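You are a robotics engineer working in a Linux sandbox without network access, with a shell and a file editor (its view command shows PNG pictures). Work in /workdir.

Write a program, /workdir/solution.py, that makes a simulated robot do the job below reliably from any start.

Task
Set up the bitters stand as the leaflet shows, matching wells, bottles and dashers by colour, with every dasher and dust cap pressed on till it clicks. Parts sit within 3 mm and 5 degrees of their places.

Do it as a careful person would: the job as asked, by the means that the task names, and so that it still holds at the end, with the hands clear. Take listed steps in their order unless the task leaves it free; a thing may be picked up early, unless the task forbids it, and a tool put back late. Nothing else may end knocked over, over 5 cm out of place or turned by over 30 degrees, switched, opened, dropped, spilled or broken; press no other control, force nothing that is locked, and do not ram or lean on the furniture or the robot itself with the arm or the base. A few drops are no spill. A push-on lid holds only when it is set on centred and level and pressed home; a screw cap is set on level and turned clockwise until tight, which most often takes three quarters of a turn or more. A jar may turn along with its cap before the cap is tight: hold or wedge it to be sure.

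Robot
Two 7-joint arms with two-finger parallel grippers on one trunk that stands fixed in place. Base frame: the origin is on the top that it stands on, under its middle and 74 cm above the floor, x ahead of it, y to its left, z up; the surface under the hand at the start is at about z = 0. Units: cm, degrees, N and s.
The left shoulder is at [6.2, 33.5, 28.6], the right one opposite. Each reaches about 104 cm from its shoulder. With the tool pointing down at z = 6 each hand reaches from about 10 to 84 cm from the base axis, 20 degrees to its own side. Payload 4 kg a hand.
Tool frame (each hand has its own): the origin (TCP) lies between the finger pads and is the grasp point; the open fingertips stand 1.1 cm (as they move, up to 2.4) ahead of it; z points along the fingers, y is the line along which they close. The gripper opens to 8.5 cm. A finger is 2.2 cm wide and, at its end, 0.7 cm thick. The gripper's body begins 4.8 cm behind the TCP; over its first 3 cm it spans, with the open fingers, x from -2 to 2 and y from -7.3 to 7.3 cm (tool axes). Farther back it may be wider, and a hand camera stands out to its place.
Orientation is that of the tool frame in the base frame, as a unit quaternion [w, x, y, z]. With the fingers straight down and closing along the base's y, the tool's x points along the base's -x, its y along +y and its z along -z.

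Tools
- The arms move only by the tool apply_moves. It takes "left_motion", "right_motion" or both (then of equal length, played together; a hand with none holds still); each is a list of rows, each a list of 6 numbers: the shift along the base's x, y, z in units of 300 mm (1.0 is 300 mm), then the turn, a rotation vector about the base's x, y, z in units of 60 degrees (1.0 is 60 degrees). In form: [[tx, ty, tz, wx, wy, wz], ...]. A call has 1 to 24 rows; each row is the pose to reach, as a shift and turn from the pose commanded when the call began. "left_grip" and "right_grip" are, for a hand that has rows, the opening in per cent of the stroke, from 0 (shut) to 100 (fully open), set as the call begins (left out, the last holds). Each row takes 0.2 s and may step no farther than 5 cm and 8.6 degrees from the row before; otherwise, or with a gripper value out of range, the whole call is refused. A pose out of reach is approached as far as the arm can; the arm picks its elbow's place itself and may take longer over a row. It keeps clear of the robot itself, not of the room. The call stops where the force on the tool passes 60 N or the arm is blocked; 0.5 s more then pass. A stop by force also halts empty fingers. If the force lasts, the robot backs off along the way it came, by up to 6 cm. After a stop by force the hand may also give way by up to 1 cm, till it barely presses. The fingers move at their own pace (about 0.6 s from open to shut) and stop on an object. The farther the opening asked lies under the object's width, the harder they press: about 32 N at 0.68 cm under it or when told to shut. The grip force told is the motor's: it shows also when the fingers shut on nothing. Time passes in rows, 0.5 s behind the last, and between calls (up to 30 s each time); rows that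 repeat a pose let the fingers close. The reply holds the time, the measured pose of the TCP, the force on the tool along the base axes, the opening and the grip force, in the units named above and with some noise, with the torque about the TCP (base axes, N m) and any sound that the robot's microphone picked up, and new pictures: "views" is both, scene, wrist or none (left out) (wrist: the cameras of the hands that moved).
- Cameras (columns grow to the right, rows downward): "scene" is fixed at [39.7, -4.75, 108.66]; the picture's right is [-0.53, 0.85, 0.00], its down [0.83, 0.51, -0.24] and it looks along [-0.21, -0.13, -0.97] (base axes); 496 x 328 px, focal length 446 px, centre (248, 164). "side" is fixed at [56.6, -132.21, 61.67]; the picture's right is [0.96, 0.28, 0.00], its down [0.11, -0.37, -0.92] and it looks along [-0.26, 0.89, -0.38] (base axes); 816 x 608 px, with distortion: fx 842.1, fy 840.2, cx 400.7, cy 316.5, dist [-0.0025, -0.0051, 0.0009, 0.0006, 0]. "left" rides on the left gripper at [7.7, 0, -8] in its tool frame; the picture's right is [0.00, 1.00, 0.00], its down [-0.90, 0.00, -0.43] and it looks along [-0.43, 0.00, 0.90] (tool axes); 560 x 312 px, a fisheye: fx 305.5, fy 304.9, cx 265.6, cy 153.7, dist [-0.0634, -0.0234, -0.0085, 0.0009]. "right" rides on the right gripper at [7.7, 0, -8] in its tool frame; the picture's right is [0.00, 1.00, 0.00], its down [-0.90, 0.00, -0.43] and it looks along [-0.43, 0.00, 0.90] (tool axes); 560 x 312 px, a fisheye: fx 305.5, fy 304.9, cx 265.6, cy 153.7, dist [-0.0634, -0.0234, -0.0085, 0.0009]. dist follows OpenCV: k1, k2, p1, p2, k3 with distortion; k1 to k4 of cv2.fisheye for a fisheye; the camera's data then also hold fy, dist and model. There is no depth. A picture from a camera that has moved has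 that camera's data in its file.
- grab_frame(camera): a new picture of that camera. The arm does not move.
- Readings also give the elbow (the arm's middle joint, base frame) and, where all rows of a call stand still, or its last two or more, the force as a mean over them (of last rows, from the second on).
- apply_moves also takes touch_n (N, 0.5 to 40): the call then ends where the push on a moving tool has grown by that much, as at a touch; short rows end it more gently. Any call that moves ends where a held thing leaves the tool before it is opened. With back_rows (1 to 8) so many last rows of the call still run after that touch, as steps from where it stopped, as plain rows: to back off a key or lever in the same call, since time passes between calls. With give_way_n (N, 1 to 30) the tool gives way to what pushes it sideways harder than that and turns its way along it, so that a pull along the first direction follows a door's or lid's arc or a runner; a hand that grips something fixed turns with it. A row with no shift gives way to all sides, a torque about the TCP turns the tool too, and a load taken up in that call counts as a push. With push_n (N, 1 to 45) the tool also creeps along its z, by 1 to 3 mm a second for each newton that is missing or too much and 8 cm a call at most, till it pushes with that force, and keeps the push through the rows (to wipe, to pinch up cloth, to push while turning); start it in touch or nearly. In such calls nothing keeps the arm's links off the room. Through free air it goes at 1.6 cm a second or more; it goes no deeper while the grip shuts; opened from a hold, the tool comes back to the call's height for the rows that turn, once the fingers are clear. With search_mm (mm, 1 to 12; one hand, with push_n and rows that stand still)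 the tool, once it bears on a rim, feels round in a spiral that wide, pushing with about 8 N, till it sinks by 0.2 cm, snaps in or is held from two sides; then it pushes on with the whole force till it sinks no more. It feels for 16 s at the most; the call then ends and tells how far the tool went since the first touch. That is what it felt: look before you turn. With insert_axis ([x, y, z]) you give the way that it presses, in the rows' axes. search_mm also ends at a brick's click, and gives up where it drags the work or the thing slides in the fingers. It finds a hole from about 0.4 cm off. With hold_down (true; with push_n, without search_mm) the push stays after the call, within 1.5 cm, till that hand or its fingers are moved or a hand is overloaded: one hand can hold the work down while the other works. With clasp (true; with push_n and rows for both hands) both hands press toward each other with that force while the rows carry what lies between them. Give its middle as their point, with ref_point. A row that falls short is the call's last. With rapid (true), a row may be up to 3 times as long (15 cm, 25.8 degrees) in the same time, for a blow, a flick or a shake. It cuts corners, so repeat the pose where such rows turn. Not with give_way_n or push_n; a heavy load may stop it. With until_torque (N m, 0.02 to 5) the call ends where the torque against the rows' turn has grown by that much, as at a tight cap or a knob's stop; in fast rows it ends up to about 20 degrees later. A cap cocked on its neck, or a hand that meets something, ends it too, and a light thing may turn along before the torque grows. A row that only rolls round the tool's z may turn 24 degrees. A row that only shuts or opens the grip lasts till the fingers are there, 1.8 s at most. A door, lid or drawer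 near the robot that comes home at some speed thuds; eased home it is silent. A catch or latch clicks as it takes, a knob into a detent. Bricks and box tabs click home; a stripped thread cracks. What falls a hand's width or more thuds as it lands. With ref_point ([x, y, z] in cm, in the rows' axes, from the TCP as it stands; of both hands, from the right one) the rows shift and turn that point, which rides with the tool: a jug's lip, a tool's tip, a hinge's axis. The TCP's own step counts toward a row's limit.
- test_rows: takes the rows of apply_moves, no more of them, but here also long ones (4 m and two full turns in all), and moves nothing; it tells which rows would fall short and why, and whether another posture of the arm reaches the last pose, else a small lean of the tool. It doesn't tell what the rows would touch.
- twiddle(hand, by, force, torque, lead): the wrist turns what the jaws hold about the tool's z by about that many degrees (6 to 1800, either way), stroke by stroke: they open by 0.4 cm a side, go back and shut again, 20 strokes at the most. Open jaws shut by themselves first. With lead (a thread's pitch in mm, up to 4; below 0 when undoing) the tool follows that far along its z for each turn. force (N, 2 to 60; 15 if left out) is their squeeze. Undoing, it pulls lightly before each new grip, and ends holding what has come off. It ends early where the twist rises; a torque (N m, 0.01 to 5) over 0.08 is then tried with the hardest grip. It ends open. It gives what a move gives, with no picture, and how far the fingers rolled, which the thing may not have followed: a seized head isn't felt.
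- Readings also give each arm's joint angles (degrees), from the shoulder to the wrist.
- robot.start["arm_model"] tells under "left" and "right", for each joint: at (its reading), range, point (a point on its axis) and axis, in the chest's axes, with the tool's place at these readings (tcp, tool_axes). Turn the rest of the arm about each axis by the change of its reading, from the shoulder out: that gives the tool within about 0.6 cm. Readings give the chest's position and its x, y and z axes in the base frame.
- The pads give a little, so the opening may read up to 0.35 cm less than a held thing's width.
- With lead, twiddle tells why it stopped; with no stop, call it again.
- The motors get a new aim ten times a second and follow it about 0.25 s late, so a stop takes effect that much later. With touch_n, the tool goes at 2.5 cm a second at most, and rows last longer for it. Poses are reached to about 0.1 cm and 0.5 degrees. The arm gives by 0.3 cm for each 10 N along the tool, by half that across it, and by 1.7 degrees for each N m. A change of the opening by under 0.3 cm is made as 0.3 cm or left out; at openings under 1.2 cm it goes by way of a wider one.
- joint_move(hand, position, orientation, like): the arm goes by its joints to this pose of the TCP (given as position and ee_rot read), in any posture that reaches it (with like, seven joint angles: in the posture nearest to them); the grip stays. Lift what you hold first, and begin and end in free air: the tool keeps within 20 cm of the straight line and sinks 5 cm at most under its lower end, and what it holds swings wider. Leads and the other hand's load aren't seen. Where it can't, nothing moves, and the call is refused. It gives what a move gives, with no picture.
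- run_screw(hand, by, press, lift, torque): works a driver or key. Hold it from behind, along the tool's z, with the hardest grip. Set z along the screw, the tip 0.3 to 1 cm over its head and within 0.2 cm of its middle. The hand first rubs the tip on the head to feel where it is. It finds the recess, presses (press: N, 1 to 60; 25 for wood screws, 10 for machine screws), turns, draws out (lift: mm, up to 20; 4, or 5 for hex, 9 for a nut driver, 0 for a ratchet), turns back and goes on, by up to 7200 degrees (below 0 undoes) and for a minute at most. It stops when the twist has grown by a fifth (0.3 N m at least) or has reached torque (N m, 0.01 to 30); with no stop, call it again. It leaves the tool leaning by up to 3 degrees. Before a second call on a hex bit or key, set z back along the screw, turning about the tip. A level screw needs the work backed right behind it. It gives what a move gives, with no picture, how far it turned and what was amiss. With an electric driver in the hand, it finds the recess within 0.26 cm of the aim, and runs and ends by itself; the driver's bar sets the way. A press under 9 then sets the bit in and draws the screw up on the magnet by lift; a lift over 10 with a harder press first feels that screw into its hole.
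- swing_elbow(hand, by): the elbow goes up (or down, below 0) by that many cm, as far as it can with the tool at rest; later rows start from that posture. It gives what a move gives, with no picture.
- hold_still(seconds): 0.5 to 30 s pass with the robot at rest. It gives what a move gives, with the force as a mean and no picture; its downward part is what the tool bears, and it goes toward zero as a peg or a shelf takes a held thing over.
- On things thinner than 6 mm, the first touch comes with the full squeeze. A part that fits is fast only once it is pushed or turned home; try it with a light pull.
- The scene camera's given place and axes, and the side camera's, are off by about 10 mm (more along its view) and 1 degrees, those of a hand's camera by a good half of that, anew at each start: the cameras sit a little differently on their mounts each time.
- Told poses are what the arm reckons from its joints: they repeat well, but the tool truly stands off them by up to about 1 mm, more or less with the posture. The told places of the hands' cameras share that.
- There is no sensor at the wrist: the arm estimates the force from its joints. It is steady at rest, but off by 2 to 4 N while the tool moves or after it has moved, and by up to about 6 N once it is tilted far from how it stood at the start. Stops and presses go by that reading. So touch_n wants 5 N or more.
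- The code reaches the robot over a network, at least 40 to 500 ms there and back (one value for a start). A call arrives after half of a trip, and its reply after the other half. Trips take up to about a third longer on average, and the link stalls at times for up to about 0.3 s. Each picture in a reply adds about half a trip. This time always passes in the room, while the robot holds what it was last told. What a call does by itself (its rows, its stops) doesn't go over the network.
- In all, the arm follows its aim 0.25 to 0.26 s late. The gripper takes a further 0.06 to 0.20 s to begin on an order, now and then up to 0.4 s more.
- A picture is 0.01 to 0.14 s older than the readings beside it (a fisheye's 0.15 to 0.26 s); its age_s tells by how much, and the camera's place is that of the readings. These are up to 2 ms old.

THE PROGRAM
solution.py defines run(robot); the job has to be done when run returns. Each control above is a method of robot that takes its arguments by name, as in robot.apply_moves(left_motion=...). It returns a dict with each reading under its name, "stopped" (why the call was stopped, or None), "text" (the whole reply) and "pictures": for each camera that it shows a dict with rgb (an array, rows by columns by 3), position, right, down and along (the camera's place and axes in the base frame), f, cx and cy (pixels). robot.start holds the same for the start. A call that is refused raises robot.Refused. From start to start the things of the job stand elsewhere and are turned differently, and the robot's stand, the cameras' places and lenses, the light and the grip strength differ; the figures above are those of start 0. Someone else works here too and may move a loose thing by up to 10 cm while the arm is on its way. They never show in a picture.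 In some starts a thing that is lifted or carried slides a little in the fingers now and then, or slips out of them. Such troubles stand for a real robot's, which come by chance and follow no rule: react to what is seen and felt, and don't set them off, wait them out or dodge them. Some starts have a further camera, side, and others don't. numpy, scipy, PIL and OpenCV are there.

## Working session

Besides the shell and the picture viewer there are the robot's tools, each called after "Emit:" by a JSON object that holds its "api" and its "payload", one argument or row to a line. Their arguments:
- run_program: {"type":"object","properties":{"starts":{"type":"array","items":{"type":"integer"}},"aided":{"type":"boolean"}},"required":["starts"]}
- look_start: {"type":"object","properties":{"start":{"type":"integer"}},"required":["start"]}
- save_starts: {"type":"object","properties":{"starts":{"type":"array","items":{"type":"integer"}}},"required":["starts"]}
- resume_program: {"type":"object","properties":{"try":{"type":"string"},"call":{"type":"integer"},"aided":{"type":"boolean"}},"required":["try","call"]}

Start 0 reads:
t: 0.0
left_position: [45.97, 1.46, 36.06]
left_ee_rot: [0.001, 0.0, 1.0, -0.001]
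left_contact_force: [0.0, 0.0, 0.0]
left_wrist_torque: [0.0, 0.0, 0.0]
left_opening: 8.53
left_gripper_force: 0.0
left_joint angles: [18.0, 32.6, -41.1, 59.4, 20.8, 94.5, 127.3]
left_elbow: [27.4, 26.8, 64.28]
right_position: [42.61, -46.0, 32.68]
right_ee_rot: [0.0, 0.0, 1.0, 0.0]
right_contact_force: [0.0, 0.0, 0.0]
right_wrist_torque: [0.0, 0.0, 0.0]
right_opening: 8.53
right_gripper_force: 0.0
right_joint angles: [24.9, 15.0, 58.1, 91.9, -12.9, 80.3, -145.5]
right_elbow: [16.71, -28.89, 69.1]
chest position: [-0.0, -0.0, 28.57]
chest axes: [[1.0, 0.0, 0.0], [0.0, 1.0, 0.0], [0.0, 0.0, 1.0]]
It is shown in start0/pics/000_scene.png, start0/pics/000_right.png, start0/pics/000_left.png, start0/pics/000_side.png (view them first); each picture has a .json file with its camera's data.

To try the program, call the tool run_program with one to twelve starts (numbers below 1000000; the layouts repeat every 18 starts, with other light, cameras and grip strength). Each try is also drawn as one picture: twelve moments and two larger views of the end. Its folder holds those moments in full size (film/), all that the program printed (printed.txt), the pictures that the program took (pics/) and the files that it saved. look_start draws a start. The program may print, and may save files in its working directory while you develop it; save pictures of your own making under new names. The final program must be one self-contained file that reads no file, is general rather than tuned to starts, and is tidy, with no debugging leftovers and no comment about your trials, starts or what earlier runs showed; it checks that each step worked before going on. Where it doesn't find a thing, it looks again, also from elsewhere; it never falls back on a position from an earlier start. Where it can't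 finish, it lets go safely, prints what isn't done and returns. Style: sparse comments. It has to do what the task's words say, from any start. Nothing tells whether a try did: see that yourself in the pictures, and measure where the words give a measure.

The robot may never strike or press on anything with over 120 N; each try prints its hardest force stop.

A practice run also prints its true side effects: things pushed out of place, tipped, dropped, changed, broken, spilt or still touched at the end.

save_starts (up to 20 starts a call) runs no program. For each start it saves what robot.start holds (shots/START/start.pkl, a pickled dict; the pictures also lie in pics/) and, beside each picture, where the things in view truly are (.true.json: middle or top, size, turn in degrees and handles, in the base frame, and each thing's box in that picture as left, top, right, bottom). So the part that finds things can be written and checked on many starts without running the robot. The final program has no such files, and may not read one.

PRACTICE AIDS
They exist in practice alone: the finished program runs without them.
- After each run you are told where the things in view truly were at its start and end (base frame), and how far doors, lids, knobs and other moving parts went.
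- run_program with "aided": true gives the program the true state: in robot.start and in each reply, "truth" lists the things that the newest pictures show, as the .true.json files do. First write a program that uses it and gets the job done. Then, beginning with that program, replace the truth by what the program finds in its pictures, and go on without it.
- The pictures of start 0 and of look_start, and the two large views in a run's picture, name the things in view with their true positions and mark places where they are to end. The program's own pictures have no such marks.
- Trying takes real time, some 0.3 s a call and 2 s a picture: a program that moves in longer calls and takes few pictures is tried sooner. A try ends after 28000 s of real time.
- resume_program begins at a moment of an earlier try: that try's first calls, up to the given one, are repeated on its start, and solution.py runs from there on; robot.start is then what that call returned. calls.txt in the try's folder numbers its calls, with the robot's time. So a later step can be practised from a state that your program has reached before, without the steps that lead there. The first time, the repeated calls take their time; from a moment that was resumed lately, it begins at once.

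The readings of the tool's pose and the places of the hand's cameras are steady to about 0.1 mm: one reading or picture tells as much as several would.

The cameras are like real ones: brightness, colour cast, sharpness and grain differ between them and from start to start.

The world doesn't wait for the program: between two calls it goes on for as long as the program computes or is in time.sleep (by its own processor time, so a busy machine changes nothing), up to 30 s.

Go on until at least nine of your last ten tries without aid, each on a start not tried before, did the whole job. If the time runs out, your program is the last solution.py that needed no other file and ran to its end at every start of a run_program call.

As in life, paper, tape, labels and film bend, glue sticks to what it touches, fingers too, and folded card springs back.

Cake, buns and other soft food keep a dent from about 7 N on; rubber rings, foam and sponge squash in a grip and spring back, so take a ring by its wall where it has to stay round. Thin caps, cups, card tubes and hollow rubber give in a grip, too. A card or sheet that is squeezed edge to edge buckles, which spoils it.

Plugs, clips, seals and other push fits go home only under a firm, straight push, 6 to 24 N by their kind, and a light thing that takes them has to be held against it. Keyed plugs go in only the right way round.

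```bash
cd /workdir; ls -laR . | head -50; for f in start0/pics/*.json; do echo $f; cat $f; echo; done; nproc; free -g; python3 -V
```

```text
.:
total 16
drwxr-xr-x  4 agent agent 4096 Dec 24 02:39 .
drwxr-xr-x 22 root  root  4096 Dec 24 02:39 ..
drwxr-xr-x  2 agent agent 4096 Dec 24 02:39 pics
drwxr-xr-x  3 agent agent 4096 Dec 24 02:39 start0

./pics:
total 8
drwxr-xr-x 2 agent agent 4096 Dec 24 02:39 .
drwxr-xr-x 4 agent agent 4096 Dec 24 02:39 ..

./start0:
total 12
drwxr-xr-x 3 agent agent 4096 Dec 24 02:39 .
drwxr-xr-x 4 agent agent 4096 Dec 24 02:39 ..
drwxr-xr-x 2 agent agent 4096 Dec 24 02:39 pics

./start0/pics:
total 1540
drwxr-xr-x 2 agent agent   4096 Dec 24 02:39 .
drwxr-xr-x 3 agent agent   4096 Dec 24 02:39 ..
-rw-r--r-- 1 agent agent    271 Jan  1  1970 000_left.json
-rw-r--r-- 1 agent agent 281050 Jan  1  1970 000_left.png
-rw-r--r-- 1 agent agent    268 Jan  1  1970 000_right.json
-rw-r--r-- 1 agent agent 242537 Jan  1  1970 000_right.png
-rw-r--r-- 1 agent agent    195 Jan  1  1970 000_scene.json
-rw-r--r-- 1 agent agent 270463 Jan  1  1970 000_scene.png
-rw-r--r-- 1 agent agent    274 Jan  1  1970 000_side.json
-rw-r--r-- 1 agent agent 747329 Jan  1  1970 000_side.png
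start0/pics/000_left.json
{"position": [38.26, 1.47, 44.06], "right": [-0.0003, 1.0, -0.0004], "down": [0.9022, 0.0004, 0.4313], "along": [0.4313, -0.0002, -0.9022], "f": 305.5, "cx": 265.6, "cy": 153.7, "fy": 304.9, "dist": [-0.0634, -0.0234, -0.0085, 0.0009], "model": "fisheye", "age_s": 0.153}
start0/pics/000_right.json
{"position": [34.96, -45.94, 40.69], "right": [0.0005, 1.0, 0.0003], "down": [0.9025, -0.0005, 0.4307], "along": [0.4307, 0.0, -0.9025], "f": 305.5, "cx": 265.6, "cy": 153.7, "fy": 304.9, "dist": [-0.0634, -0.0234, -0.0085, 0.0009], "model": "fisheye", "age_s": 0.245}
start0/pics/000_scene.json
{"position": [39.7, -4.75, 108.66], "right": [-0.5255, 0.8508, 0.0], "down": [0.8256, 0.5099, -0.2418], "along": [-0.2057, -0.1271, -0.9703], "f": 446.0, "cx": 248.0, "cy": 164.0, "age_s": 0.131}
start0/pics/000_side.json
{"position": [56.6, -132.21, 61.67], "right": [0.9597, 0.2809, 0.0], "down": [0.1077, -0.3679, -0.9236], "along": [-0.2594, 0.8865, -0.3833], "f": 842.1, "cx": 400.7, "cy": 316.5, "fy": 840.2, "dist": [-0.0025, -0.0051, 0.0009, 0.0006, 0], "model": "radial", "age_s": 0.129}
2
               total        used        free      shared  buff/cache   available
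Mem:               3           0           3           0           0           3
Swap:              0           0           0
Python 3.13.15
```

View /workdir/start0/pics/000_scene.png

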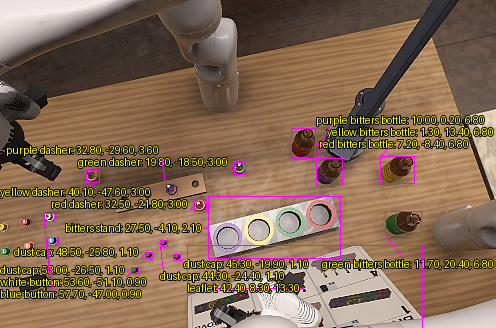

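View /workdir/start0/pics/000_side.png

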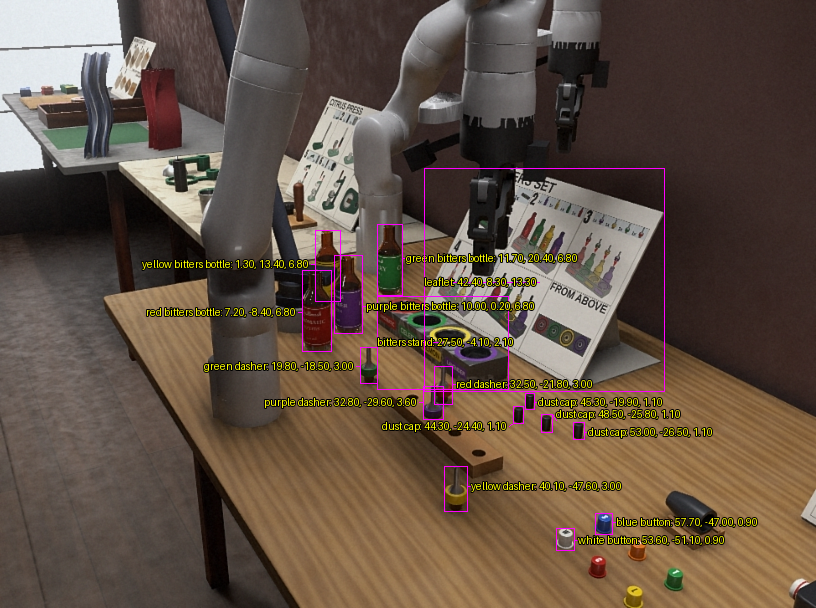

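View /workdir/start0/pics/000_left.png

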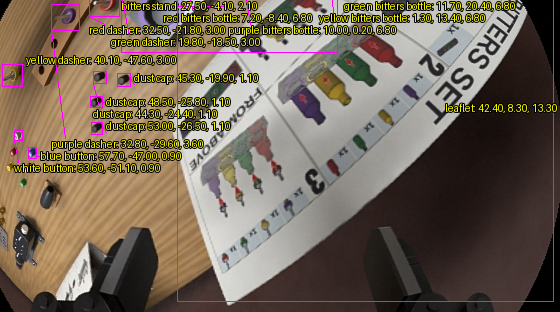

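View /workdir/start0/pics/000_right.png

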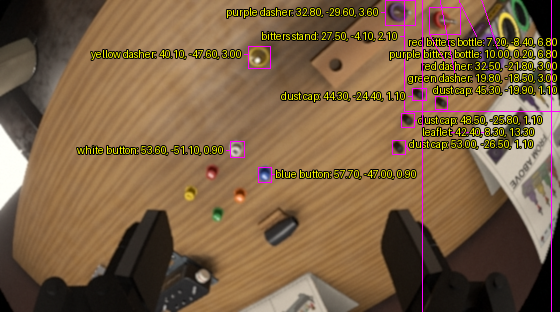

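Emit:
{"api": "save_starts", "payload": {
  "starts": [0,1,2,3,4,5,6,7,8,9,10,11,12,13,14,15,16,17]
}}

```text
shots/0: start.pkl, pics/000_scene.true.json, pics/000_right.true.json, pics/000_left.true.json, pics/000_side.true.json
shots/1: start.pkl, pics/000_scene.true.json, pics/000_right.true.json, pics/000_left.true.json, pics/000_side.true.json
shots/2: start.pkl, pics/000_scene.true.json, pics/000_right.true.json, pics/000_left.true.json, pics/000_side.true.json
shots/3: start.pkl, pics/000_scene.true.json, pics/000_right.true.json, pics/000_left.true.json, pics/000_side.true.json
shots/4: start.pkl, pics/000_scene.true.json, pics/000_right.true.json, pics/000_left.true.json, pics/000_side.true.json
shots/5: start.pkl, pics/000_scene.true.json, pics/000_right.true.json, pics/000_left.true.json, pics/000_side.true.json
shots/6: start.pkl, pics/000_scene.true.json, pics/000_right.true.json, pics/000_left.true.json, pics/000_side.true.json
shots/7: start.pkl, pics/000_scene.true.json, pics/000_right.true.json, pics/000_left.true.json, pics/000_side.true.json
shots/8: start.pkl, pics/000_scene.true.json, pics/000_right.true.json, pics/000_left.true.json, pics/000_side.true.json
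shots/9: start.pkl, pics/000_scene.true.json, pics/000_right.true.json, pics/000_left.true.json, pics/000_side.true.json
shots/10: start.pkl, pics/000_scene.true.json, pics/000_right.true.json, pics/000_left.true.json, pics/000_side.true.json
shots/11: start.pkl, pics/000_scene.true.json, pics/000_right.true.json, pics/000_left.true.json, pics/000_side.true.json
shots/12: start.pkl, pics/000_scene.true.json, pics/000_right.true.json, pics/000_left.true.json, pics/000_side.true.json
shots/13: start.pkl, pics/000_scene.true.json, pics/000_right.true.json, pics/000_left.true.json, pics/000_side.true.json
shots/14: start.pkl, pics/000_scene.true.json, pics/000_right.true.json, pics/000_left.true.json, pics/000_side.true.json
shots/15: start.pkl, pics/000_scene.true.json, pics/000_right.true.json, pics/000_left.true.json, pics/000_side.true.json
shots/16: start.pkl, pics/000_scene.true.json, pics/000_right.true.json, pics/000_left.true.json, pics/000_side.true.json
shots/17: start.pkl, pics/000_scene.true.json, pics/000_right.true.json, pics/000_left.true.json, pics/000_side.true.json
```

```bash
cd /workdir; ls -R shots/0; python3 -c "
import json
for c in ['scene','side','left','right']:
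    d=json.load(open(f'shots/0/pics/000_{c}.true.json'))
    print(c, json.dumps(d)[:6000]); print()
import pickle
s=pickle.load(open('shots/0/start.pkl','rb'))
for k,v in s.items():
    if k=='pictures':
        for c,p in v.items(): print(c,{a:(b if a!='rgb' else b.shape) for a,b in p.items()})
    else: print(k,v)
"; pip list 2>/dev/null
```

```text
shots/0:
pics
start.pkl

shots/0/pics:
000_left.json
000_left.png
000_left.true.json
000_right.json
000_right.png
000_right.true.json
000_scene.json
000_scene.png
000_scene.true.json
000_side.json
000_side.png
000_side.true.json
scene {"time_s": 0.0, "things": [{"name": "bitters stand", "centre": [27.5, -4.1, 2.1], "size": [29.6, 7.4, 4.2], "yaw": -44.0, "tilt": 0, "foot_top_z": [0.0, 4.2], "box": [208, 196, 340, 258]}, {"name": "red bitters bottle", "centre": [7.2, -8.4, 6.8], "size": [4.7, 4.7, 13.5], "yaw": -96.0, "tilt": 0, "foot_top_z": [0.0, 13.5], "box": [291, 128, 315, 158]}, {"name": "green bitters bottle", "centre": [11.7, 20.4, 6.8], "size": [4.7, 4.7, 13.5], "yaw": 31.0, "tilt": 0, "foot_top_z": [0.0, 13.5], "box": [385, 211, 421, 235]}, {"name": "yellow bitters bottle", "centre": [1.3, 13.4, 6.8], "size": [4.7, 4.7, 13.5], "yaw": 135.0, "tilt": 0, "foot_top_z": [0.0, 13.5], "box": [380, 156, 414, 183]}, {"name": "purple bitters bottle", "centre": [10.0, 0.2, 6.8], "size": [4.7, 4.7, 13.5], "yaw": -137.0, "tilt": 0, "foot_top_z": [0.0, 13.5], "box": [316, 158, 342, 185]}, {"name": "red dasher", "centre": [32.5, -21.8, 3.0], "size": [2.7, 2.7, 5.9], "yaw": 101.0, "tilt": 0, "foot_top_z": [0.0, 5.9], "box": [194, 199, 206, 211]}, {"name": "dust cap", "centre": [48.5, -25.8, 1.1], "size": [1.3, 1.3, 2.1], "yaw": 154.0, "tilt": 0, "foot_top_z": [0.0, 2.1], "box": [145, 252, 152, 258]}, {"name": "green dasher", "centre":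 [19.8, -18.5, 3.0], "size": [2.7, 2.7, 5.9], "yaw": -2.0, "tilt": 0, "foot_top_z": [0.0, 5.9], "box": [234, 162, 245, 174]}, {"name": "dust cap", "centre": [45.3, -19.9, 1.1], "size": [1.3, 1.3, 2.1], "yaw": 112.0, "tilt": 0, "foot_top_z": [0.0, 2.1], "box": [173, 254, 180, 260]}, {"name": "yellow dasher", "centre": [40.1, -47.6, 3.0], "size": [2.7, 2.7, 5.9], "yaw": 103.0, "tilt": 0, "foot_top_z": [0.0, 5.9], "box": [86, 170, 99, 182]}, {"name": "dust cap", "centre": [44.3, -24.4, 1.1], "size": [1.3, 1.3, 2.1], "yaw": 92.0, "tilt": 0, "foot_top_z": [0.0, 2.1], "box": [160, 240, 167, 246]}, {"name": "purple dasher", "centre": [32.8, -29.6, 3.6], "size": [2.7, 2.7, 5.9], "yaw": 135.0, "tilt": 0, "foot_top_z": [0.6, 6.5], "box": [165, 183, 177, 195]}, {"name": "dust cap", "centre": [53.0, -26.5, 1.1], "size": [1.3, 1.3, 2.1], "yaw": 146.0, "tilt": 0, "foot_top_z": [0.0, 2.1], "box": [131, 267, 138, 273]}, {"name": "leaflet", "centre": [42.4, 8.3, 13.3], "size": [42.0, 19.3, 26.5], "yaw": -42.0, "tilt": 0, "foot_top_z": [0.0, 26.5], "box": [187, 245, 422, 328]}, {"name": "white button", "centre": [53.6, -51.1, 0.9], "size": [1.9, 1.9, 1.7], "yaw": -45.0, "tilt": 0, "foot_top_z": [0.0, 1.7], "box": [44, 213, 54, 221]}, {"name": "blue button", "centre": [57.7, -47.0, 0.9], "size": [1.9, 1.9, 1.7], "yaw": -45.0, "tilt": 0, "foot_top_z": [0.0, 1.7], "box": [47, 237, 58, 245]}]}

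side {"time_s": 0.0, "things": [{"name": "bitters stand", "centre": [27.5, -4.1, 2.1], "size": [29.6, 7.4, 4.2], "yaw": -44.0, "tilt": 0, "foot_top_z": [0.0, 4.2], "box": [377, 296, 508, 389]}, {"name": "red bitters bottle", "centre": [7.2, -8.4, 6.8], "size": [4.7, 4.7, 13.5], "yaw": -96.0, "tilt": 0, "foot_top_z": [0.0, 13.5], "box": [302, 270, 331, 351]}, {"name": "green bitters bottle", "centre": [11.7, 20.4, 6.8], "size": [4.7, 4.7, 13.5], "yaw": 31.0, "tilt": 0, "foot_top_z": [0.0, 13.5], "box": [377, 224, 402, 295]}, {"name": "yellow bitters bottle", "centre": [1.3, 13.4, 6.8], "size": [4.7, 4.7, 13.5], "yaw": 135.0, "tilt": 0, "foot_top_z": [0.0, 13.5], "box": [315, 230, 340, 301]}, {"name": "purple bitters bottle", "centre": [10.0, 0.2, 6.8], "size": [4.7, 4.7, 13.5], "yaw": -137.0, "tilt": 0, "foot_top_z": [0.0, 13.5], "box": [334, 255, 362, 333]}, {"name": "red dasher", "centre": [32.5, -21.8, 3.0], "size": [2.7, 2.7, 5.9], "yaw": 101.0, "tilt": 0, "foot_top_z": [0.0, 5.9], "box": [434, 366, 452, 404]}, {"name": "dust cap", "centre": [48.5, -25.8, 1.1], "size": [1.3, 1.3, 2.1], "yaw": 154.0, "tilt": 0, "foot_top_z": [0.0, 2.1], "box": [541, 414, 552, 432]}, {"name": "green dasher", "centre": [19.8, -18.5, 3.0], "size": [2.7, 2.7, 5.9], "yaw": -2.0, "tilt": 0, "foot_top_z": [0.0, 5.9], "box": [360, 347, 377, 383]}, {"name": "dust cap", "centre": [45.3, -19.9, 1.1], "size": [1.3, 1.3, 2.1], "yaw": 112.0, "tilt": 0, "foot_top_z": [0.0, 2.1], "box": [525, 393, 534, 409]}, {"name": "yellow dasher", "centre": [40.1, -47.6, 3.0], "size": [2.7, 2.7, 5.9], "yaw": 103.0, "tilt": 0, "foot_top_z": [0.0, 5.9], "box": [444, 466, 467, 511]}, {"name": "dust cap", "centre": [44.3, -24.4, 1.1], "size": [1.3, 1.3, 2.1], "yaw": 92.0, "tilt": 0, "foot_top_z": [0.0, 2.1], "box": [513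, 406, 523, 423]}, {"name": "purple dasher", "centre": [32.8, -29.6, 3.6], "size": [2.7, 2.7, 5.9], "yaw": 135.0, "tilt": 0, "foot_top_z": [0.6, 6.5], "box": [423, 386, 443, 419]}, {"name": "dust cap", "centre": [53.0, -26.5, 1.1], "size": [1.3, 1.3, 2.1], "yaw": 146.0, "tilt": 0, "foot_top_z": [0.0, 2.1], "box": [573, 422, 584, 439]}, {"name": "leaflet", "centre": [42.4, 8.3, 13.3], "size": [42.0, 19.3, 26.5], "yaw": -42.0, "tilt": 0, "foot_top_z": [0.0, 26.5], "box": [424, 168, 664, 391]}, {"name": "white button", "centre": [53.6, -51.1, 0.9], "size": [1.9, 1.9, 1.7], "yaw": -45.0, "tilt": 0, "foot_top_z": [0.0, 1.7], "box": [556, 528, 574, 550]}, {"name": "blue button", "centre": [57.7, -47.0, 0.9], "size": [1.9, 1.9, 1.7], "yaw": -45.0, "tilt": 0, "foot_top_z": [0.0, 1.7], "box": [595, 513, 612, 534]}]}

left {"time_s": 0.0, "things": [{"name": "bitters stand", "centre": [27.5, -4.1, 2.1], "size": [29.6, 7.4, 4.2], "yaw": -44.0, "tilt": 0, "foot_top_z": [0.0, 4.2], "box": [121, -116, 337, 52]}, {"name": "red bitters bottle", "centre": [7.2, -8.4, 6.8], "size": [4.7, 4.7, 13.5], "yaw": -96.0, "tilt": 0, "foot_top_z": [0.0, 13.5], "box": [163, -143, 223, -113]}, {"name": "green bitters bottle", "centre": [11.7, 20.4, 6.8], "size": [4.7, 4.7, 13.5], "yaw": 31.0, "tilt": 0, "foot_top_z": [0.0, 13.5], "box": [344, -137, 451, -67]}, {"name": "yellow bitters bottle", "centre": [1.3, 13.4, 6.8], "size": [4.7, 4.7, 13.5], "yaw": 135.0, "tilt": 0, "foot_top_z": [0.0, 13.5], "box": [319, -141, 348, -132]}, {"name": "purple bitters bottle", "centre": [10.0, 0.2, 6.8], "size": [4.7, 4.7, 13.5], "yaw": -137.0, "tilt": 0, "foot_top_z": [0.0, 13.5], "box": [228, -145, 273, -116]}, {"name": "red dasher", "centre": [32.5, -21.8, 3.0], "size": [2.7, 2.7, 5.9], "yaw": 101.0, "tilt": 0,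 "foot_top_z": [0.0, 5.9], "box": [89, -9, 119, 16]}, {"name": "dust cap", "centre": [48.5, -25.8, 1.1], "size": [1.3, 1.3, 2.1], "yaw": 154.0, "tilt": 0, "foot_top_z": [0.0, 2.1], "box": [90, 96, 102, 107]}, {"name": "green dasher", "centre": [19.8, -18.5, 3.0], "size": [2.7, 2.7, 5.9], "yaw": -2.0, "tilt": 0, "foot_top_z": [0.0, 5.9], "box": [111, -85, 147, -57]}, {"name": "dust cap", "centre": [45.3, -19.9, 1.1], "size": [1.3, 1.3, 2.1], "yaw": 112.0, "tilt": 0, "foot_top_z": [0.0, 2.1], "box": [117, 73, 130, 86]}, {"name": "yellow dasher", "centre": [40.1, -47.6, 3.0], "size": [2.7, 2.7, 5.9], "yaw": 103.0, "tilt": 0, "foot_top_z": [0.0, 5.9], "box": [2, 64, 22, 86]}, {"name": "dust cap", "centre": [44.3, -24.4, 1.1], "size": [1.3, 1.3, 2.1], "yaw": 92.0, "tilt": 0, "foot_top_z": [0.0, 2.1], "box": [93, 71, 106, 83]}, {"name": "purple dasher", "centre": [32.8, -29.6, 3.6], "size": [2.7, 2.7, 5.9], "yaw": 135.0, "tilt": 0, "foot_top_z": [0.6, 6.5], "box": [51, 4, 79, 30]}, {"name": "dust cap", "centre": [53.0, -26.5, 1.1], "size": [1.3, 1.3, 2.1], "yaw": 146.0, "tilt": 0, "foot_top_z": [0.0, 2.1], "box": [91, 122, 102, 134]}, {"name": "leaflet", "centre": [42.4, 8.3, 13.3], "size": [42.0, 19.3, 26.5], "yaw": -42.0, "tilt": 0, "foot_top_z": [0.0, 26.5], "box": [177, -86, 553, 301]}, {"name": "white button", "centre": [53.6, -51.1, 0.9], "size": [1.9, 1.9, 1.7], "yaw": -45.0, "tilt": 0, "foot_top_z": [0.0, 1.7], "box": [14, 130, 22, 140]}, {"name": "blue button", "centre": [57.7, -47.0, 0.9], "size": [1.9, 1.9, 1.7], "yaw": -45.0, "tilt": 0, "foot_top_z": [0.0, 1.7], "box": [28, 147, 36, 158]}]}

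right {"time_s": 0.0, "things": [{"name": "bitters stand", "centre": [27.5, -4.1, 2.1], "size": [29.6, 7.4, 4.2], "yaw": -44.0, "tilt": 0, "foot_top_z": [0.0, 4.2], "box": [404, -93, 563, 111]}, {"name": "red bitters bottle", "centre": [7.2, -8.4, 6.8], "size": [4.7, 4.7, 13.5], "yaw": -96.0, "tilt": 0, "foot_top_z": [0.0, 13.5], "box": [442, -98, 511, -34]}, {"name": "green bitters bottle", "centre": [11.7, 20.4, 6.8], "size": [4.7, 4.7, 13.5], "yaw": 31.0, "tilt": 0, "foot_top_z": [0.0, 13.5]}, {"name": "yellow bitters bottle", "centre": [1.3, 13.4, 6.8], "size": [4.7, 4.7, 13.5], "yaw": 135.0, "tilt": 0, "foot_top_z": [0.0, 13.5]}, {"name": "purple bitters bottle", "centre": [10.0, 0.2, 6.8], "size": [4.7, 4.7, 13.5], "yaw": -137.0, "tilt": 0, "foot_top_z": [0.0, 13.5], "box": [475, -71, 519, -20]}, {"name": "red dasher", "centre": [32.5, -21.8, 3.0], "size": [2.7, 2.7, 5.9], "yaw": 101.0, "tilt": 0, "foot_top_z": [0.0, 5.9], "box": [429, 7, 460, 34]}, {"name": "dust cap", "centre": [48.5, -25.8, 1.1], "size": [1.3, 1.3, 2.1], "yaw": 154.0, "tilt": 0, "foot_top_z": [0.0, 2.1], "box": [401, 113, 414, 127]}, {"name": "green dasher", "centre": [19.8, -18.5, 3.0], "size": [2.7, 2.7, 5.9], "yaw": -2.0, "tilt": 0, "foot_top_z": [0.0, 5.9], "box": [434, -64, 475, -28]}, {"name": "dust cap", "centre": [45.3, -19.9, 1.1], "size": [1.3, 1.3, 2.1], "yaw": 112.0, "tilt": 0, "foot_top_z": [0.0, 2.1], "box": [435, 96, 447, 109]}, {"name": "yellow dasher", "centre": [40.1, -47.6, 3.0], "size": [2.7, 2.7, 5.9], "yaw": 103.0, "tilt": 0, "foot_top_z": [0.0, 5.9], "box": [248, 46, 270, 68]}, {"name": "dust cap", "centre": [44.3, -24.4, 1.1], "size": [1.3, 1.3, 2.1], "yaw": 92.0, "tilt": 0, "foot_top_z": [0.0, 2.1], "box": [412, 88, 426, 100]}, {"name": "purple dasher", "centre": [32.8,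 -29.6, 3.6], "size": [2.7, 2.7, 5.9], "yaw": 135.0, "tilt": 0, "foot_top_z": [0.6, 6.5], "box": [385, 0, 415, 25]}, {"name": "dust cap", "centre": [53.0, -26.5, 1.1], "size": [1.3, 1.3, 2.1], "yaw": 146.0, "tilt": 0, "foot_top_z": [0.0, 2.1], "box": [392, 140, 405, 154]}, {"name": "leaflet", "centre": [42.4, 8.3, 13.3], "size": [42.0, 19.3, 26.5], "yaw": -42.0, "tilt": 0, "foot_top_z": [0.0, 26.5], "box": [422, -54, 551, 320]}, {"name": "white button", "centre": [53.6, -51.1, 0.9], "size": [1.9, 1.9, 1.7], "yaw": -45.0, "tilt": 0, "foot_top_z": [0.0, 1.7], "box": [230, 141, 244, 157]}, {"name": "blue button", "centre": [57.7, -47.0, 0.9], "size": [1.9, 1.9, 1.7], "yaw": -45.0, "tilt": 0, "foot_top_z": [0.0, 1.7], "box": [258, 167, 271, 182]}]}

stopped None
text t: 0.0
left_position: [45.97, 1.46, 36.06]
left_ee_rot: [0.001, 0.0, 1.0, -0.001]
left_contact_force: [0.0, 0.0, 0.0]
left_wrist_torque: [0.0, 0.0, 0.0]
left_opening: 8.53
left_gripper_force: 0.0
left_joint angles: [18.0, 32.6, -41.1, 59.4, 20.8, 94.5, 127.3]
left_elbow: [27.4, 26.8, 64.28]
right_position: [42.61, -46.0, 32.68]
right_ee_rot: [0.0, 0.0, 1.0, 0.0]
right_contact_force: [0.0, 0.0, 0.0]
right_wrist_torque: [0.0, 0.0, 0.0]
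right_opening: 8.53
right_gripper_force: 0.0
right_joint angles: [24.9, 15.0, 58.1, 91.9, -12.9, 80.3, -145.5]
right_elbow: [16.71, -28.89, 69.1]
chest position: [-0.0, -0.0, 28.57]
chest axes: [[1.0, 0.0, 0.0], [0.0, 1.0, 0.0], [0.0, 0.0, 1.0]]
t 0.0
left_position [45.97, 1.46, 36.06]
left_ee_rot [0.001, 0.0, 1.0, -0.001]
left_contact_force [0.0, 0.0, 0.0]
left_wrist_torque [0.0, 0.0, 0.0]
left_opening 8.53
left_gripper_force 0.0
left_joint angles [18.0, 32.6, -41.1, 59.4, 20.8, 94.5, 127.3]
left_elbow [27.4, 26.8, 64.28]
right_position [42.61, -46.0, 32.68]
right_ee_rot [0.0, 0.0, 1.0, 0.0]
right_contact_force [0.0, 0.0, 0.0]
right_wrist_torque [0.0, 0.0, 0.0]
right_opening 8.53
right_gripper_force 0.0
right_joint angles [24.9, 15.0, 58.1, 91.9, -12.9, 80.3, -145.5]
right_elbow [16.71, -28.89, 69.1]
chest position [-0.0, -0.0, 28.57]
chest axes [[1.0, 0.0, 0.0], [0.0, 1.0, 0.0], [0.0, 0.0, 1.0]]
scene {'position': array([ 39.7 ,  -4.75, 108.66]), 'right': array([-0.5255,  0.8508,  0.    ]), 'down': array([ 0.8256,  0.5099, -0.2418]), 'along': array([-0.2057, -0.1271, -0.9703]), 'f': 446.0, 'cx': 248.0, 'cy': 164.0, 'age_s': 0.131, 'rgb': (328, 496, 3)}
right {'position': array([ 34.96, -45.94,  40.69]), 'right': array([5.e-04, 1.e+00, 3.e-04]), 'down': array([ 9.025e-01, -5.000e-04,  4.307e-01]), 'along': array([ 0.4307,  0.    , -0.9025]), 'f': 305.5, 'cx': 265.6, 'cy': 153.7, 'fy': 304.9, 'dist': array([-0.0634, -0.0234, -0.0085,  0.0009]), 'model': 'fisheye', 'age_s': 0.245, 'rgb': (312, 560, 3)}
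left {'position': array([38.26,  1.47, 44.06]), 'right': array([-3.e-04,  1.e+00, -4.e-04]), 'down': array([9.022e-01, 4.000e-04, 4.313e-01]), 'along': array([ 4.313e-01, -2.000e-04, -9.022e-01]), 'f': 305.5, 'cx': 265.6, 'cy': 153.7, 'fy': 304.9, 'dist': array([-0.0634, -0.0234, -0.0085,  0.0009]), 'model': 'fisheye', 'age_s': 0.153, 'rgb': (312, 560, 3)}
side {'position': array([  56.6 , -132.21,   61.67]), 'right': array([0.9597, 0.2809, 0.    ]), 'down': array([ 0.1077, -0.3679, -0.9236]), 'along': array([-0.2594,  0.8865, -0.3833]), 'f': 842.1, 'cx': 400.7, 'cy': 316.5, 'fy': 840.2, 'dist': array([-0.0025, -0.0051,  0.0009,  0.0006,  0.    ]), 'model': 'radial', 'age_s': 0.129, 'rgb': (608, 816, 3)}
arm_model {'left': {'at': [18.04, 32.59, -41.13, 59.4, 20.84, 94.49, 127.34], 'range': [[-175.0, 175.0], [-126.0, 126.0], [-175.0, 175.0], [2.0, 145.0], [-175.0, 175.0], [-117.0, 117.0], [-175.0, 175.0]], 'point': [[6.0, 33.0, -12.83], [6.17, 33.51, 0.0], [17.14, 30.61, 17.73], [27.43, 26.75, 35.68], [39.55, 9.89, 37.57], [45.94, 1.48, 38.41], [45.94, 1.45, 21.67]], 'axis': [[0.0, 0.0, -1.0], [0.3097, 0.9508, 0.0], [0.5121, -0.1668, 0.8426], [0.7603, 0.5445, -0.3543], [0.6047, -0.7925, 0.0797], [0.795, 0.6066, 0.0003], [0.0012, -0.001, -1.0]], 'slides': [False, False, False, False, False, False, False], 'tcp': [45.96, 1.44, 7.46], 'tool_axes': [[-1.0, -0.0002, -0.0012], [-0.0002, 1.0, -0.001], [0.0012, -0.001, -1.0]]}, 'right': {'at': [24.88, 15.03, 58.14, 91.88, -12.91, 80.26, -145.47], 'range': [[-175.0, 175.0], [-126.0, 126.0], [-175.0, 175.0], [2.0, 145.0], [-175.0, 175.0], [-117.0, 117.0], [-175.0, 175.0]], 'point': [[6.0, -33.0, -12.83], [6.23, -33.49, 0.0], [11.44, -31.77, 20.32], [16.73, -28.95, 40.5], [33.98, -40.08, 36.85], [42.59, -45.99, 35.06], [42.61, -45.98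, 18.32]], 'axis': [[0.0, 0.0, 1.0], [-0.4207, 0.9072, 0.0], [-0.2353, -0.1091, -0.9658], [0.522, 0.824, -0.2203], [-0.8117, 0.5593, 0.1685], [0.5674, 0.8235, -0.0001], [-0.0005, 0.0005, 1.0]], 'slides': [False, False, False, False, False, False, False], 'tcp': [42.61, -45.99, 4.11], 'tool_axes': [[-1.0, 0.0006, -0.0005], [0.0006, 1.0, -0.0005], [0.0005, -0.0005, -1.0]]}}
```

```bash
cd /workdir; python3 -c "
import json,glob
for s in range(18):
    T={}
    for c in ['scene','side','left','right']:
        try: d=json.load(open(f'shots/{s}/pics/000_{c}.true.json'))
        except: continue
        for t in d['things']:
            T[(t['name'],tuple(t['centre']))]=t
    import pickle
    st=pickle.load(open(f'shots/{s}/start.pkl','rb'))
    print('==',s,st['left_position'],st['right_position'],list(st['pictures']), st['pictures']['scene']['position'],st['pictures']['scene']['f'],st['pictures']['scene']['rgb'].shape, st['pictures']['left']['rgb'].shape, st['pictures']['left'].get('model'), st['chest position'])
    for k in sorted(T):
        t=T[k]; print('   ',t['name'],t['centre'],t['size'],t['yaw'],t['tilt'],t['foot_top_z'], {a:b for a,b in t.items() if a not in('name','centre','size','yaw','tilt','foot_top_z','box')} or '')
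" | head -150; python3 -c "
import cv2,scipy,numpy,PIL;print(cv2.__version__,scipy.__version__,numpy.__version__,PIL.__version__)
import importlib
for m in ['torch','sklearn','skimage','matplotlib','numba','jax','mujoco']:
    try: importlib.import_module(m); print(m,'ok')
    except Exception as e: print(m,'no')
"; which gcc g++ cc
```

```text
== 0 [45.97, 1.46, 36.06] [42.61, -46.0, 32.68] ['scene', 'right', 'left', 'side'] [ 39.7   -4.75 108.66] 446.0 (328, 496, 3) (312, 560, 3) fisheye [-0.0, -0.0, 28.57]
    bitters stand [27.5, -4.1, 2.1] [29.6, 7.4, 4.2] -44.0 0 [0.0, 4.2] 
    blue button [57.7, -47.0, 0.9] [1.9, 1.9, 1.7] -45.0 0 [0.0, 1.7] 
    dust cap [44.3, -24.4, 1.1] [1.3, 1.3, 2.1] 92.0 0 [0.0, 2.1] 
    dust cap [45.3, -19.9, 1.1] [1.3, 1.3, 2.1] 112.0 0 [0.0, 2.1] 
    dust cap [48.5, -25.8, 1.1] [1.3, 1.3, 2.1] 154.0 0 [0.0, 2.1] 
    dust cap [53.0, -26.5, 1.1] [1.3, 1.3, 2.1] 146.0 0 [0.0, 2.1] 
    green bitters bottle [11.7, 20.4, 6.8] [4.7, 4.7, 13.5] 31.0 0 [0.0, 13.5] 
    green dasher [19.8, -18.5, 3.0] [2.7, 2.7, 5.9] -2.0 0 [0.0, 5.9] 
    leaflet [42.4, 8.3, 13.3] [42.0, 19.3, 26.5] -42.0 0 [0.0, 26.5] 
    purple bitters bottle [10.0, 0.2, 6.8] [4.7, 4.7, 13.5] -137.0 0 [0.0, 13.5] 
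    purple dasher [32.8, -29.6, 3.6] [2.7, 2.7, 5.9] 135.0 0 [0.6, 6.5] 
    red bitters bottle [7.2, -8.4, 6.8] [4.7, 4.7, 13.5] -96.0 0 [0.0, 13.5] 
    red dasher [32.5, -21.8, 3.0] [2.7, 2.7, 5.9] 101.0 0 [0.0, 5.9] 
    white button [53.6, -51.1, 0.9] [1.9, 1.9, 1.7] -45.0 0 [0.0, 1.7] 
    yellow bitters bottle [1.3, 13.4, 6.8] [4.7, 4.7, 13.5] 135.0 0 [0.0, 13.5] 
    yellow dasher [40.1, -47.6, 3.0] [2.7, 2.7, 5.9] 103.0 0 [0.0, 5.9] 
== 1 [53.61, 8.88, 28.77] [49.24, -36.18, 25.73] ['scene', 'right', 'left', 'side'] [ 26.61 -65.99  80.76] 380.9 (328, 496, 3) (312, 560, 3) fisheye [0.01, -0.01, 28.59]
    bitters stand [36.3, 3.6, 2.1] [29.6, 7.4, 4.2] -88.0 0 [0.0, 4.2] 
    dust cap [28.2, -35.9, 1.1] [1.3, 1.3, 2.1] 5.0 0 [0.0, 2.1] 
    dust cap [40.7, -18.6, 1.1] [1.3, 1.3, 2.1] 34.0 0 [0.0, 2.1] 
    dust cap [44.2, -22.0, 1.1] [1.3, 1.3, 2.1] 70.0 0 [0.0, 2.1] 
    dust cap [49.3, -17.9, 1.1] [1.3, 1.3, 2.1] -148.0 0 [0.0, 2.1] 
    green bitters bottle [26.4, 32.5, 6.8] [4.7, 4.7, 13.5] 2.0 0 [0.0, 13.5] 
    green dasher [28.4, -9.3, 3.0] [2.7, 2.7, 5.9] -94.0 0 [0.0, 5.9] 
    leaflet [58.2, 14.4, 13.3] [42.0, 19.3, 26.5] -83.0 0 [0.0, 26.5] 
    nozzle [36.3, -48.6, 2.5] [3.1, 3.1, 5.4] 172.0 90 [1.0, 4.1] 
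    nozzle rest [36.3, -49.5, 0.7] [5.0, 5.0, 1.4] -90.0 0 [0.0, 1.4] 
    purple bitters bottle [27.5, 23.7, 6.8] [4.7, 4.7, 13.5] -34.0 0 [0.0, 13.5] 
    purple dasher [17.0, -7.6, 3.6] [2.7, 2.7, 5.9] 92.0 0 [0.6, 6.5] 
    red bitters bottle [15.3, 9.8, 6.8] [4.7, 4.7, 13.5] 122.0 0 [0.0, 13.5] 
    red dasher [26.5, -16.2, 3.0] [2.7, 2.7, 5.9] 30.0 0 [0.0, 5.9] 
    yellow bitters bottle [16.5, 18.6, 6.8] [4.7, 4.7, 13.5] -1.0 0 [0.0, 13.5] 
    yellow dasher [8.1, -20.8, 3.0] [2.7, 2.7, 5.9] 32.0 0 [0.0, 5.9] 
== 2 [45.84, 3.71, 36.02] [46.88, -37.72, 28.73] ['scene', 'right', 'left', 'side'] [ 37.16 -80.02  59.74] 379.8 (328, 496, 3) (312, 560, 3) fisheye [0.01, -0.0, 28.56]
    bitters stand [39.9, -2.1, 2.1] [29.6, 7.4, 4.2] 90.0 0 [0.0, 4.2] 
    dust cap [27.3, -16.0, 1.1] [1.3, 1.3, 2.1] 77.0 0 [0.0, 2.1] 
    dust cap [33.3, -29.2, 1.1] [1.3, 1.3, 2.1] -86.0 0 [0.0, 2.1] 
    dust cap [41.0, -20.5, 1.1] [1.3, 1.3, 2.1] 104.0 0 [0.0, 2.1] 
    dust cap [42.8, -31.2, 1.1] [1.3, 1.3, 2.1] 54.0 0 [0.0, 2.1] 
    green bitters bottle [36.5, 23.6, 6.8] [4.7, 4.7, 13.5] -39.0 0 [0.0, 13.5] 
    green dasher [25.3, -7.5, 3.0] [2.7, 2.7, 5.9] 15.0 0 [0.0, 5.9] 
    leaflet [58.6, -5.5, 13.3] [42.0, 19.3, 26.5] -85.0 0 [0.0, 26.5] 
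    nozzle [36.3, -58.6, 2.5] [3.1, 3.1, 5.4] 172.0 90 [1.0, 4.1] 
    nozzle rest [36.3, -59.5, 0.7] [5.0, 5.0, 1.4] -90.0 0 [0.0, 1.4] 
    purple bitters bottle [24.5, 15.8, 6.8] [4.7, 4.7, 13.5] 35.0 0 [0.0, 13.5] 
    purple dasher [16.2, -13.3, 3.0] [2.7, 2.7, 5.9] 33.0 0 [0.0, 5.9] 
    red bitters bottle [28.3, 5.6, 6.8] [4.7, 4.7, 13.5] 19.0 0 [0.0, 13.5] 
    red dasher [8.7, -20.8, 3.0] [2.7, 2.7, 5.9] 108.0 0 [0.0, 5.9] 
    yellow bitters bottle [14.8, 20.4, 6.8] [4.7, 4.7, 13.5] 63.0 0 [0.0, 13.5] 
    yellow dasher [15.6, -32.7, 3.0] [2.7, 2.7, 5.9] -167.0 0 [0.0, 5.9] 
== 3 [45.94, 2.69, 36.05] [41.91, -34.53, 25.92] ['scene', 'right', 'left', 'side'] [ 17.17  -8.37 108.32] 266.3 (328, 496, 3) (312, 560, 3) fisheye [-0.0, 0.0, 28.58]
    bitters stand [32.0, -3.2, 2.1] [29.6, 7.4, 4.2] -88.0 0 [0.0, 4.2] 
    drying block [22.3, -27.0, 1.0] [21.8, 4.8, 2.0] -90.0 0 [0.0, 2.0] 
    dust cap [37.4, -27.3, 1.1] [1.3, 1.3, 2.1] -175.0 0 [0.0, 2.1] 
    dust cap [39.3, -36.8, 1.1] [1.3, 1.3, 2.1] -154.0 0 [0.0, 2.1] 
    dust cap [41.7, -18.9, 1.1] [1.3, 1.3, 2.1] 123.0 0 [0.0, 2.1] 
    dust cap [51.2, -22.6, 1.1] [1.3, 1.3, 2.1] -123.0 0 [0.0, 2.1] 
    green bitters bottle [26.7, 33.0, 6.8] [4.7, 4.7, 13.5] 97.0 0 [0.0, 13.5] 
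    green dasher [21.3, -9.8, 3.0] [2.7, 2.7, 5.9] 75.0 0 [0.0, 5.9] 
    leaflet [58.5, 3.0, 13.3] [42.0, 19.3, 26.5] -95.0 0 [0.0, 26.5] 
    nozzle [36.3, -58.6, 2.5] [3.1, 3.1, 5.4] 172.0 90 [1.0, 4.1] 
    purple bitters bottle [39.3, 19.9, 6.8] [4.7, 4.7, 13.5] -46.0 0 [0.0, 13.5] 
    purple dasher [16.1, -18.4, 3.0] [2.7, 2.7, 5.9] 147.0 0 [0.0, 5.9] 
    red bitters bottle [12.8, 13.1, 6.8] [4.7, 4.7, 13.5] 125.0 0 [0.0, 13.5] 
    red dasher [29.1, -22.8, 3.0] [2.7, 2.7, 5.9] -155.0 0 [0.0, 5.9] 
    yellow bitters bottle [8.5, 24.3, 6.8] [4.7, 4.7, 13.5] -171.0 0 [0.0, 13.5] 
    yellow dasher [30.4, -34.9, 1.3] [2.7, 2.7, 5.9] -91.0 90 [-0.3, 2.9] 
== 4 [36.75, 8.02, 32.56] [45.27, -30.06, 27.38] ['scene', 'right', 'left', 'side'] [ -8.35   6.1  102.  ] 421.8 (328, 496, 3) (312, 560, 3) fisheye [0.01, -0.0, 28.59]
    bitters stand [42.1, 0.7, 2.1] [29.6, 7.4, 4.2] 93.0 0 [0.0, 4.2] 
    dust cap [27.6, -12.9, 1.1] [1.3, 1.3, 2.1] -13.0 0 [0.0, 2.1] 
    dust cap [32.9, -10.2, 1.1] [1.3, 1.3, 2.1] 83.0 0 [0.0, 2.1] 
    dust cap [42.6, -32.9, 1.1] [1.3, 1.3, 2.1] -53.0 0 [0.0, 2.1] 
    dust cap [44.8, -18.6, 1.1] [1.3, 1.3, 2.1] 43.0 0 [0.0, 2.1] 
    green bitters bottle [23.0, 21.3, 6.8] [4.7, 4.7, 13.5] -77.0 0 [0.0, 13.5] 
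    green dasher [11.0, 6.8, 3.0] [2.7, 2.7, 5.9] -71.0 0 [0.0, 5.9] 
    leaflet [59.1, 3.9, 13.3] [42.0, 19.3, 26.5] -92.0 0 [0.0, 26.5] 
    nozzle [36.3, -48.6, 2.5] [3.1, 3.1, 5.4] 172.0 90 [1.0, 4.1] 
    nozzle rest [36.3, -49.5, 0.7] [5.0, 5.0, 1.4] -90.0 0 [0.0, 1.4] 
    purple bitters bottle [29.9, 13.8, 6.8] [4.7, 4.7, 13.5] 83.0 0 [0.0, 13.5] 
    purple dasher [27.5, -2.6, 3.0] [2.7, 2.7, 5.9] 49.0 0 [0.0, 5.9] 
    red bitters bottle [18.2, 7.3, 6.8] [4.7, 4.7, 13.5] 58.0 0 [0.0, 13.5] 
    red dasher [16.5, -18.7, 3.0] [2.7, 2.7, 5.9] -88.0 0 [0.0, 5.9] 
    yellow bitters bottle [27.4, 41.7, 6.8] [4.7, 4.7, 13.5] 47.0 0 [0.0, 13.5] 
    yellow dasher [28.3, -28.5, 3.0] [2.7, 2.7, 5.9] -99.0 0 [0.0, 5.9] 
== 5 [44.63, 10.86, 27.11] [50.29, -20.56, 26.45] ['scene', 'right', 'left', 'side'] [48.31 93.81 44.01] 450.6 (328, 496, 3) (312, 560, 3) fisheye [0.0, 0.0, 28.57]
    bitters stand [39.4, 5.3, 2.1] [29.6, 7.4, 4.2] -88.0 0 [0.0, 4.2] 
    drying block [22.3, -17.0, 1.0] [21.8, 4.8, 2.0] -90.0 0 [0.0, 2.0] 
    dust cap [30.1, -15.6, 1.1] [1.3, 1.3, 2.1] 93.0 0 [0.0, 2.1] 
    dust cap [35.9, -21.6, 1.1] [1.3, 1.3, 2.1] -171.0 0 [0.0, 2.1] 
    dust cap [40.9, -22.3, 1.1] [1.3, 1.3, 2.1] 98.0 0 [0.0, 2.1] 
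    dust cap [48.1, -20.5, 1.1] [1.3, 1.3, 2.1] 171.0 0 [0.0, 2.1] 
    green bitters bottle [32.8, 44.6, 6.8] [4.7, 4.7, 13.5] -107.0 0 [0.0, 13.5] 
    green dasher [29.2, -7.1, 3.0] [2.7, 2.7, 5.9] 142.0 0 [0.0, 5.9] 
    leaflet [59.3, 8.4, 13.3] [42.0, 19.3, 26.5] -85.0 0 [0.0, 26.5] 
    nozzle [36.3, -48.6, 2.5] [3.1, 3.1, 5.4] 172.0 90 [1.0, 4.1] 
    purple bitters bottle [27.2, 16.2, 6.8] [4.7, 4.7, 13.5] 5.0 0 [0.0, 13.5] 
    purple dasher [30.6, -0.1, 3.0] [2.7, 2.7, 5.9] -82.0 0 [0.0, 5.9] 
    red bitters bottle [15.6, 29.6, 6.8] [4.7, 4.7, 13.5] -131.0 0 [0.0, 13.5] 
    red dasher [12.4, -10.7, 3.0] [2.7, 2.7, 5.9] 161.0 0 [0.0, 5.9] 
    yellow bitters bottle [24.2, 38.2, 6.8] [4.7, 4.7, 13.5] -70.0 0 [0.0, 13.5] 
    yellow dasher [13.4, -21.2, 3.0] [2.7, 2.7, 5.9] -20.0 0 [0.0, 5.9] 
== 6 [40.18, 22.32, 29.54] [44.41, -11.99, 30.04] ['scene', 'right', 'left', 'side'] [ 34.28 -59.85  72.09] 343.0 (328, 496, 3) (312, 560, 3) fisheye [0.01, 0.03, 28.58]
    bitters stand [36.7, 9.8, 2.1] [29.6, 7.4, 4.2] -89.0 0 [0.0, 4.2] 
    drying block [22.3, -12.0, 1.0] [21.8, 4.8, 2.0] -90.0 0 [0.0, 2.0] 
    dust cap [27.5, -18.8, 1.1] [1.3, 1.3, 2.1] 60.0 0 [0.0, 2.1] 
    dust cap [31.6, -10.9, 1.1] [1.3, 1.3, 2.1] -12.0 0 [0.0, 2.1] 
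    dust cap [36.3, -14.6, 1.1] [1.3, 1.3, 2.1] -168.0 0 [0.0, 2.1] 
    dust cap [44.6, -18.2, 1.1] [1.3, 1.3, 2.1] -16.0 0 [0.0, 2.1] 
    green bitters bottle [43.9, 35.9, 6.8] [4.7, 4.7, 13.5] -38.0 0 [0.0, 13.5] 
    green dasher [29.4, -3.1, 3.0] [2.7, 2.7, 5.9] 11.0 0 [0.0, 5.9] 
    leaflet [53.8, 6.5, 13.3] [42.0, 19.3, 26.5] -86.0 0 [0.0, 26.5] 
    nozzle [36.3, -43.6, 2.5] [3.1, 3.1, 5.4] 172.0 90 [1.0, 4.1] 
    purple bitters bottle [33.1, 35.8, 6.8] [4.7, 4.7, 13.5] 9.0 0 [0.0, 13.5] 
    purple dasher [8.8, -0.5, 3.0] [2.7, 2.7, 5.9] -44.0 0 [0.0, 5.9] 
    red bitters bottle [22.9, 29.0, 6.8] [4.7, 4.7, 13.5] -174.0 0 [0.0, 13.5] 
    red dasher [35.3, -21.7, 3.0] [2.7, 2.7, 5.9] 126.0 0 [0.0, 5.9] 
    yellow bitters bottle [15.9, 34.2, 6.8] [4.7, 4.7, 13.5] 12.0 0 [0.0, 13.5] 
    yellow dasher [4.6, -15.5, 3.0] [2.7, 2.7, 5.9] -152.0 0 [0.0, 5.9] 
== 7 [44.61, 11.02, 30.0] [40.02, -22.61, 35.48] ['scene', 'right', 'left', 'side'] [ 32.45 -75.35  53.39] 399.9 (328, 496, 3) (312, 560, 3) fisheye [-0.02, 0.02, 28.58]
    bitters stand [31.6, -3.4, 2.1] [29.6, 7.4, 4.2] -94.0 0 [0.0, 4.2] 
    drying block [22.3, -17.0, 1.0] [21.8, 4.8, 2.0] -90.0 0 [0.0, 2.0] 
    dust cap [28.6, -24.4, 1.1] [1.3, 1.3, 2.1] -123.0 0 [0.0, 2.1] 
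    dust cap [38.9, -14.1, 1.1] [1.3, 1.3, 2.1] -127.0 0 [0.0, 2.1] 
    dust cap [43.6, -19.3, 1.1] [1.3, 1.3, 2.1] 83.0 0 [0.0, 2.1] 
    dust cap [51.4, -16.2, 1.1] [1.3, 1.3, 2.1] 70.0 0 [0.0, 2.1] 
    green bitters bottle [31.4, 35.1, 6.8] [4.7, 4.7, 13.5] -18.0 0 [0.0, 13.5] 
    green dasher [15.9, -8.5, 3.0] [2.7, 2.7, 5.9] 96.0 0 [0.0, 5.9] 
    leaflet [49.7, 15.1, 13.3] [42.0, 19.3, 26.5] -91.0 0 [0.0, 26.5] 
    nozzle [36.3, -48.6, 2.5] [3.1, 3.1, 5.4] 172.0 90 [1.0, 4.1] 
    purple bitters bottle [27.2, 19.2, 6.8] [4.7, 4.7, 13.5] 111.0 0 [0.0, 13.5] 
    purple dasher [13.3, -15.4, 3.0] [2.7, 2.7, 5.9] -148.0 0 [0.0, 5.9] 
    red bitters bottle [8.6, 9.1, 6.8] [4.7, 4.7, 13.5] -8.0 0 [0.0, 13.5] 
    red dasher [22.3, -19.9, 3.6] [2.7, 2.7, 5.9] 90.0 0 [0.6, 6.5] 
    yellow bitters bottle [20.6, 30.7, 6.8] [4.7, 4.7, 13.5] 70.0 0 [0.0, 13.5] 
    yellow dasher [13.8, -28.1, 1.3] [2.7, 2.7, 5.9] -97.0 90 [-0.3, 2.9] 
== 8 [45.86, 2.97, 24.97] [41.14, -35.59, 33.69] ['scene', 'right', 'left', 'side'] [ -8.38  -7.16 109.2 ] 394.5 (328, 496, 3) (312, 560, 3) fisheye [-0.0, 0.0, 28.57]
    bitters stand [36.4, -9.4, 2.1] [29.6, 7.4, 4.2] -102.0 0 [0.0, 4.2] 
    drying block [24.1, -30.1, 1.0] [21.8, 4.8, 2.0] -91.0 0 [0.0, 2.0] 
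    dust cap [36.5, -27.6, 1.1] [1.3, 1.3, 2.1] -44.0 0 [0.0, 2.1] 
    dust cap [37.8, -38.3, 1.1] [1.3, 1.3, 2.1] -34.0 0 [0.0, 2.1] 
    dust cap [42.0, -28.9, 1.1] [1.3, 1.3, 2.1] 108.0 0 [0.0, 2.1] 
    dust cap [45.3, -32.9, 1.1] [1.3, 1.3, 2.1] -133.0 0 [0.0, 2.1] 
    green bitters bottle [33.4, 29.5, 6.8] [4.7, 4.7, 13.5] -2.0 0 [0.0, 13.5] 
    green dasher [25.0, -3.9, 3.0] [2.7, 2.7, 5.9] 141.0 0 [0.0, 5.9] 
    leaflet [61.3, -7.9, 13.3] [42.0, 19.3, 26.5] -92.0 0 [0.0, 26.5] 
    nozzle [36.3, -58.6, 2.5] [3.1, 3.1, 5.4] 172.0 90 [1.0, 4.1] 
    purple bitters bottle [34.4, 17.0, 6.8] [4.7, 4.7, 13.5] 136.0 0 [0.0, 13.5] 
    purple dasher [22.5, -15.0, 3.0] [2.7, 2.7, 5.9] 16.0 0 [0.0, 5.9] 
    red bitters bottle [18.0, 12.1, 6.8] [4.7, 4.7, 13.5] 101.0 0 [0.0, 13.5] 
4.12.0 1.16.1 2.3.5 12.3.0
torch no
sklearn no
skimage no
matplotlib no
numba no
jax no
mujoco okException ignored on flushing sys.stdout:
BrokenPipeError: [Errno 32] Broken pipe
which: no gcc in (/usr/local/sbin:/usr/local/bin:/usr/sbin:/usr/bin:/sbin:/bin)
which: no g++ in (/usr/local/sbin:/usr/local/bin:/usr/sbin:/usr/bin:/sbin:/bin)
which: no cc in (/usr/local/sbin:/usr/local/bin:/usr/sbin:/usr/bin:/sbin:/bin)
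```

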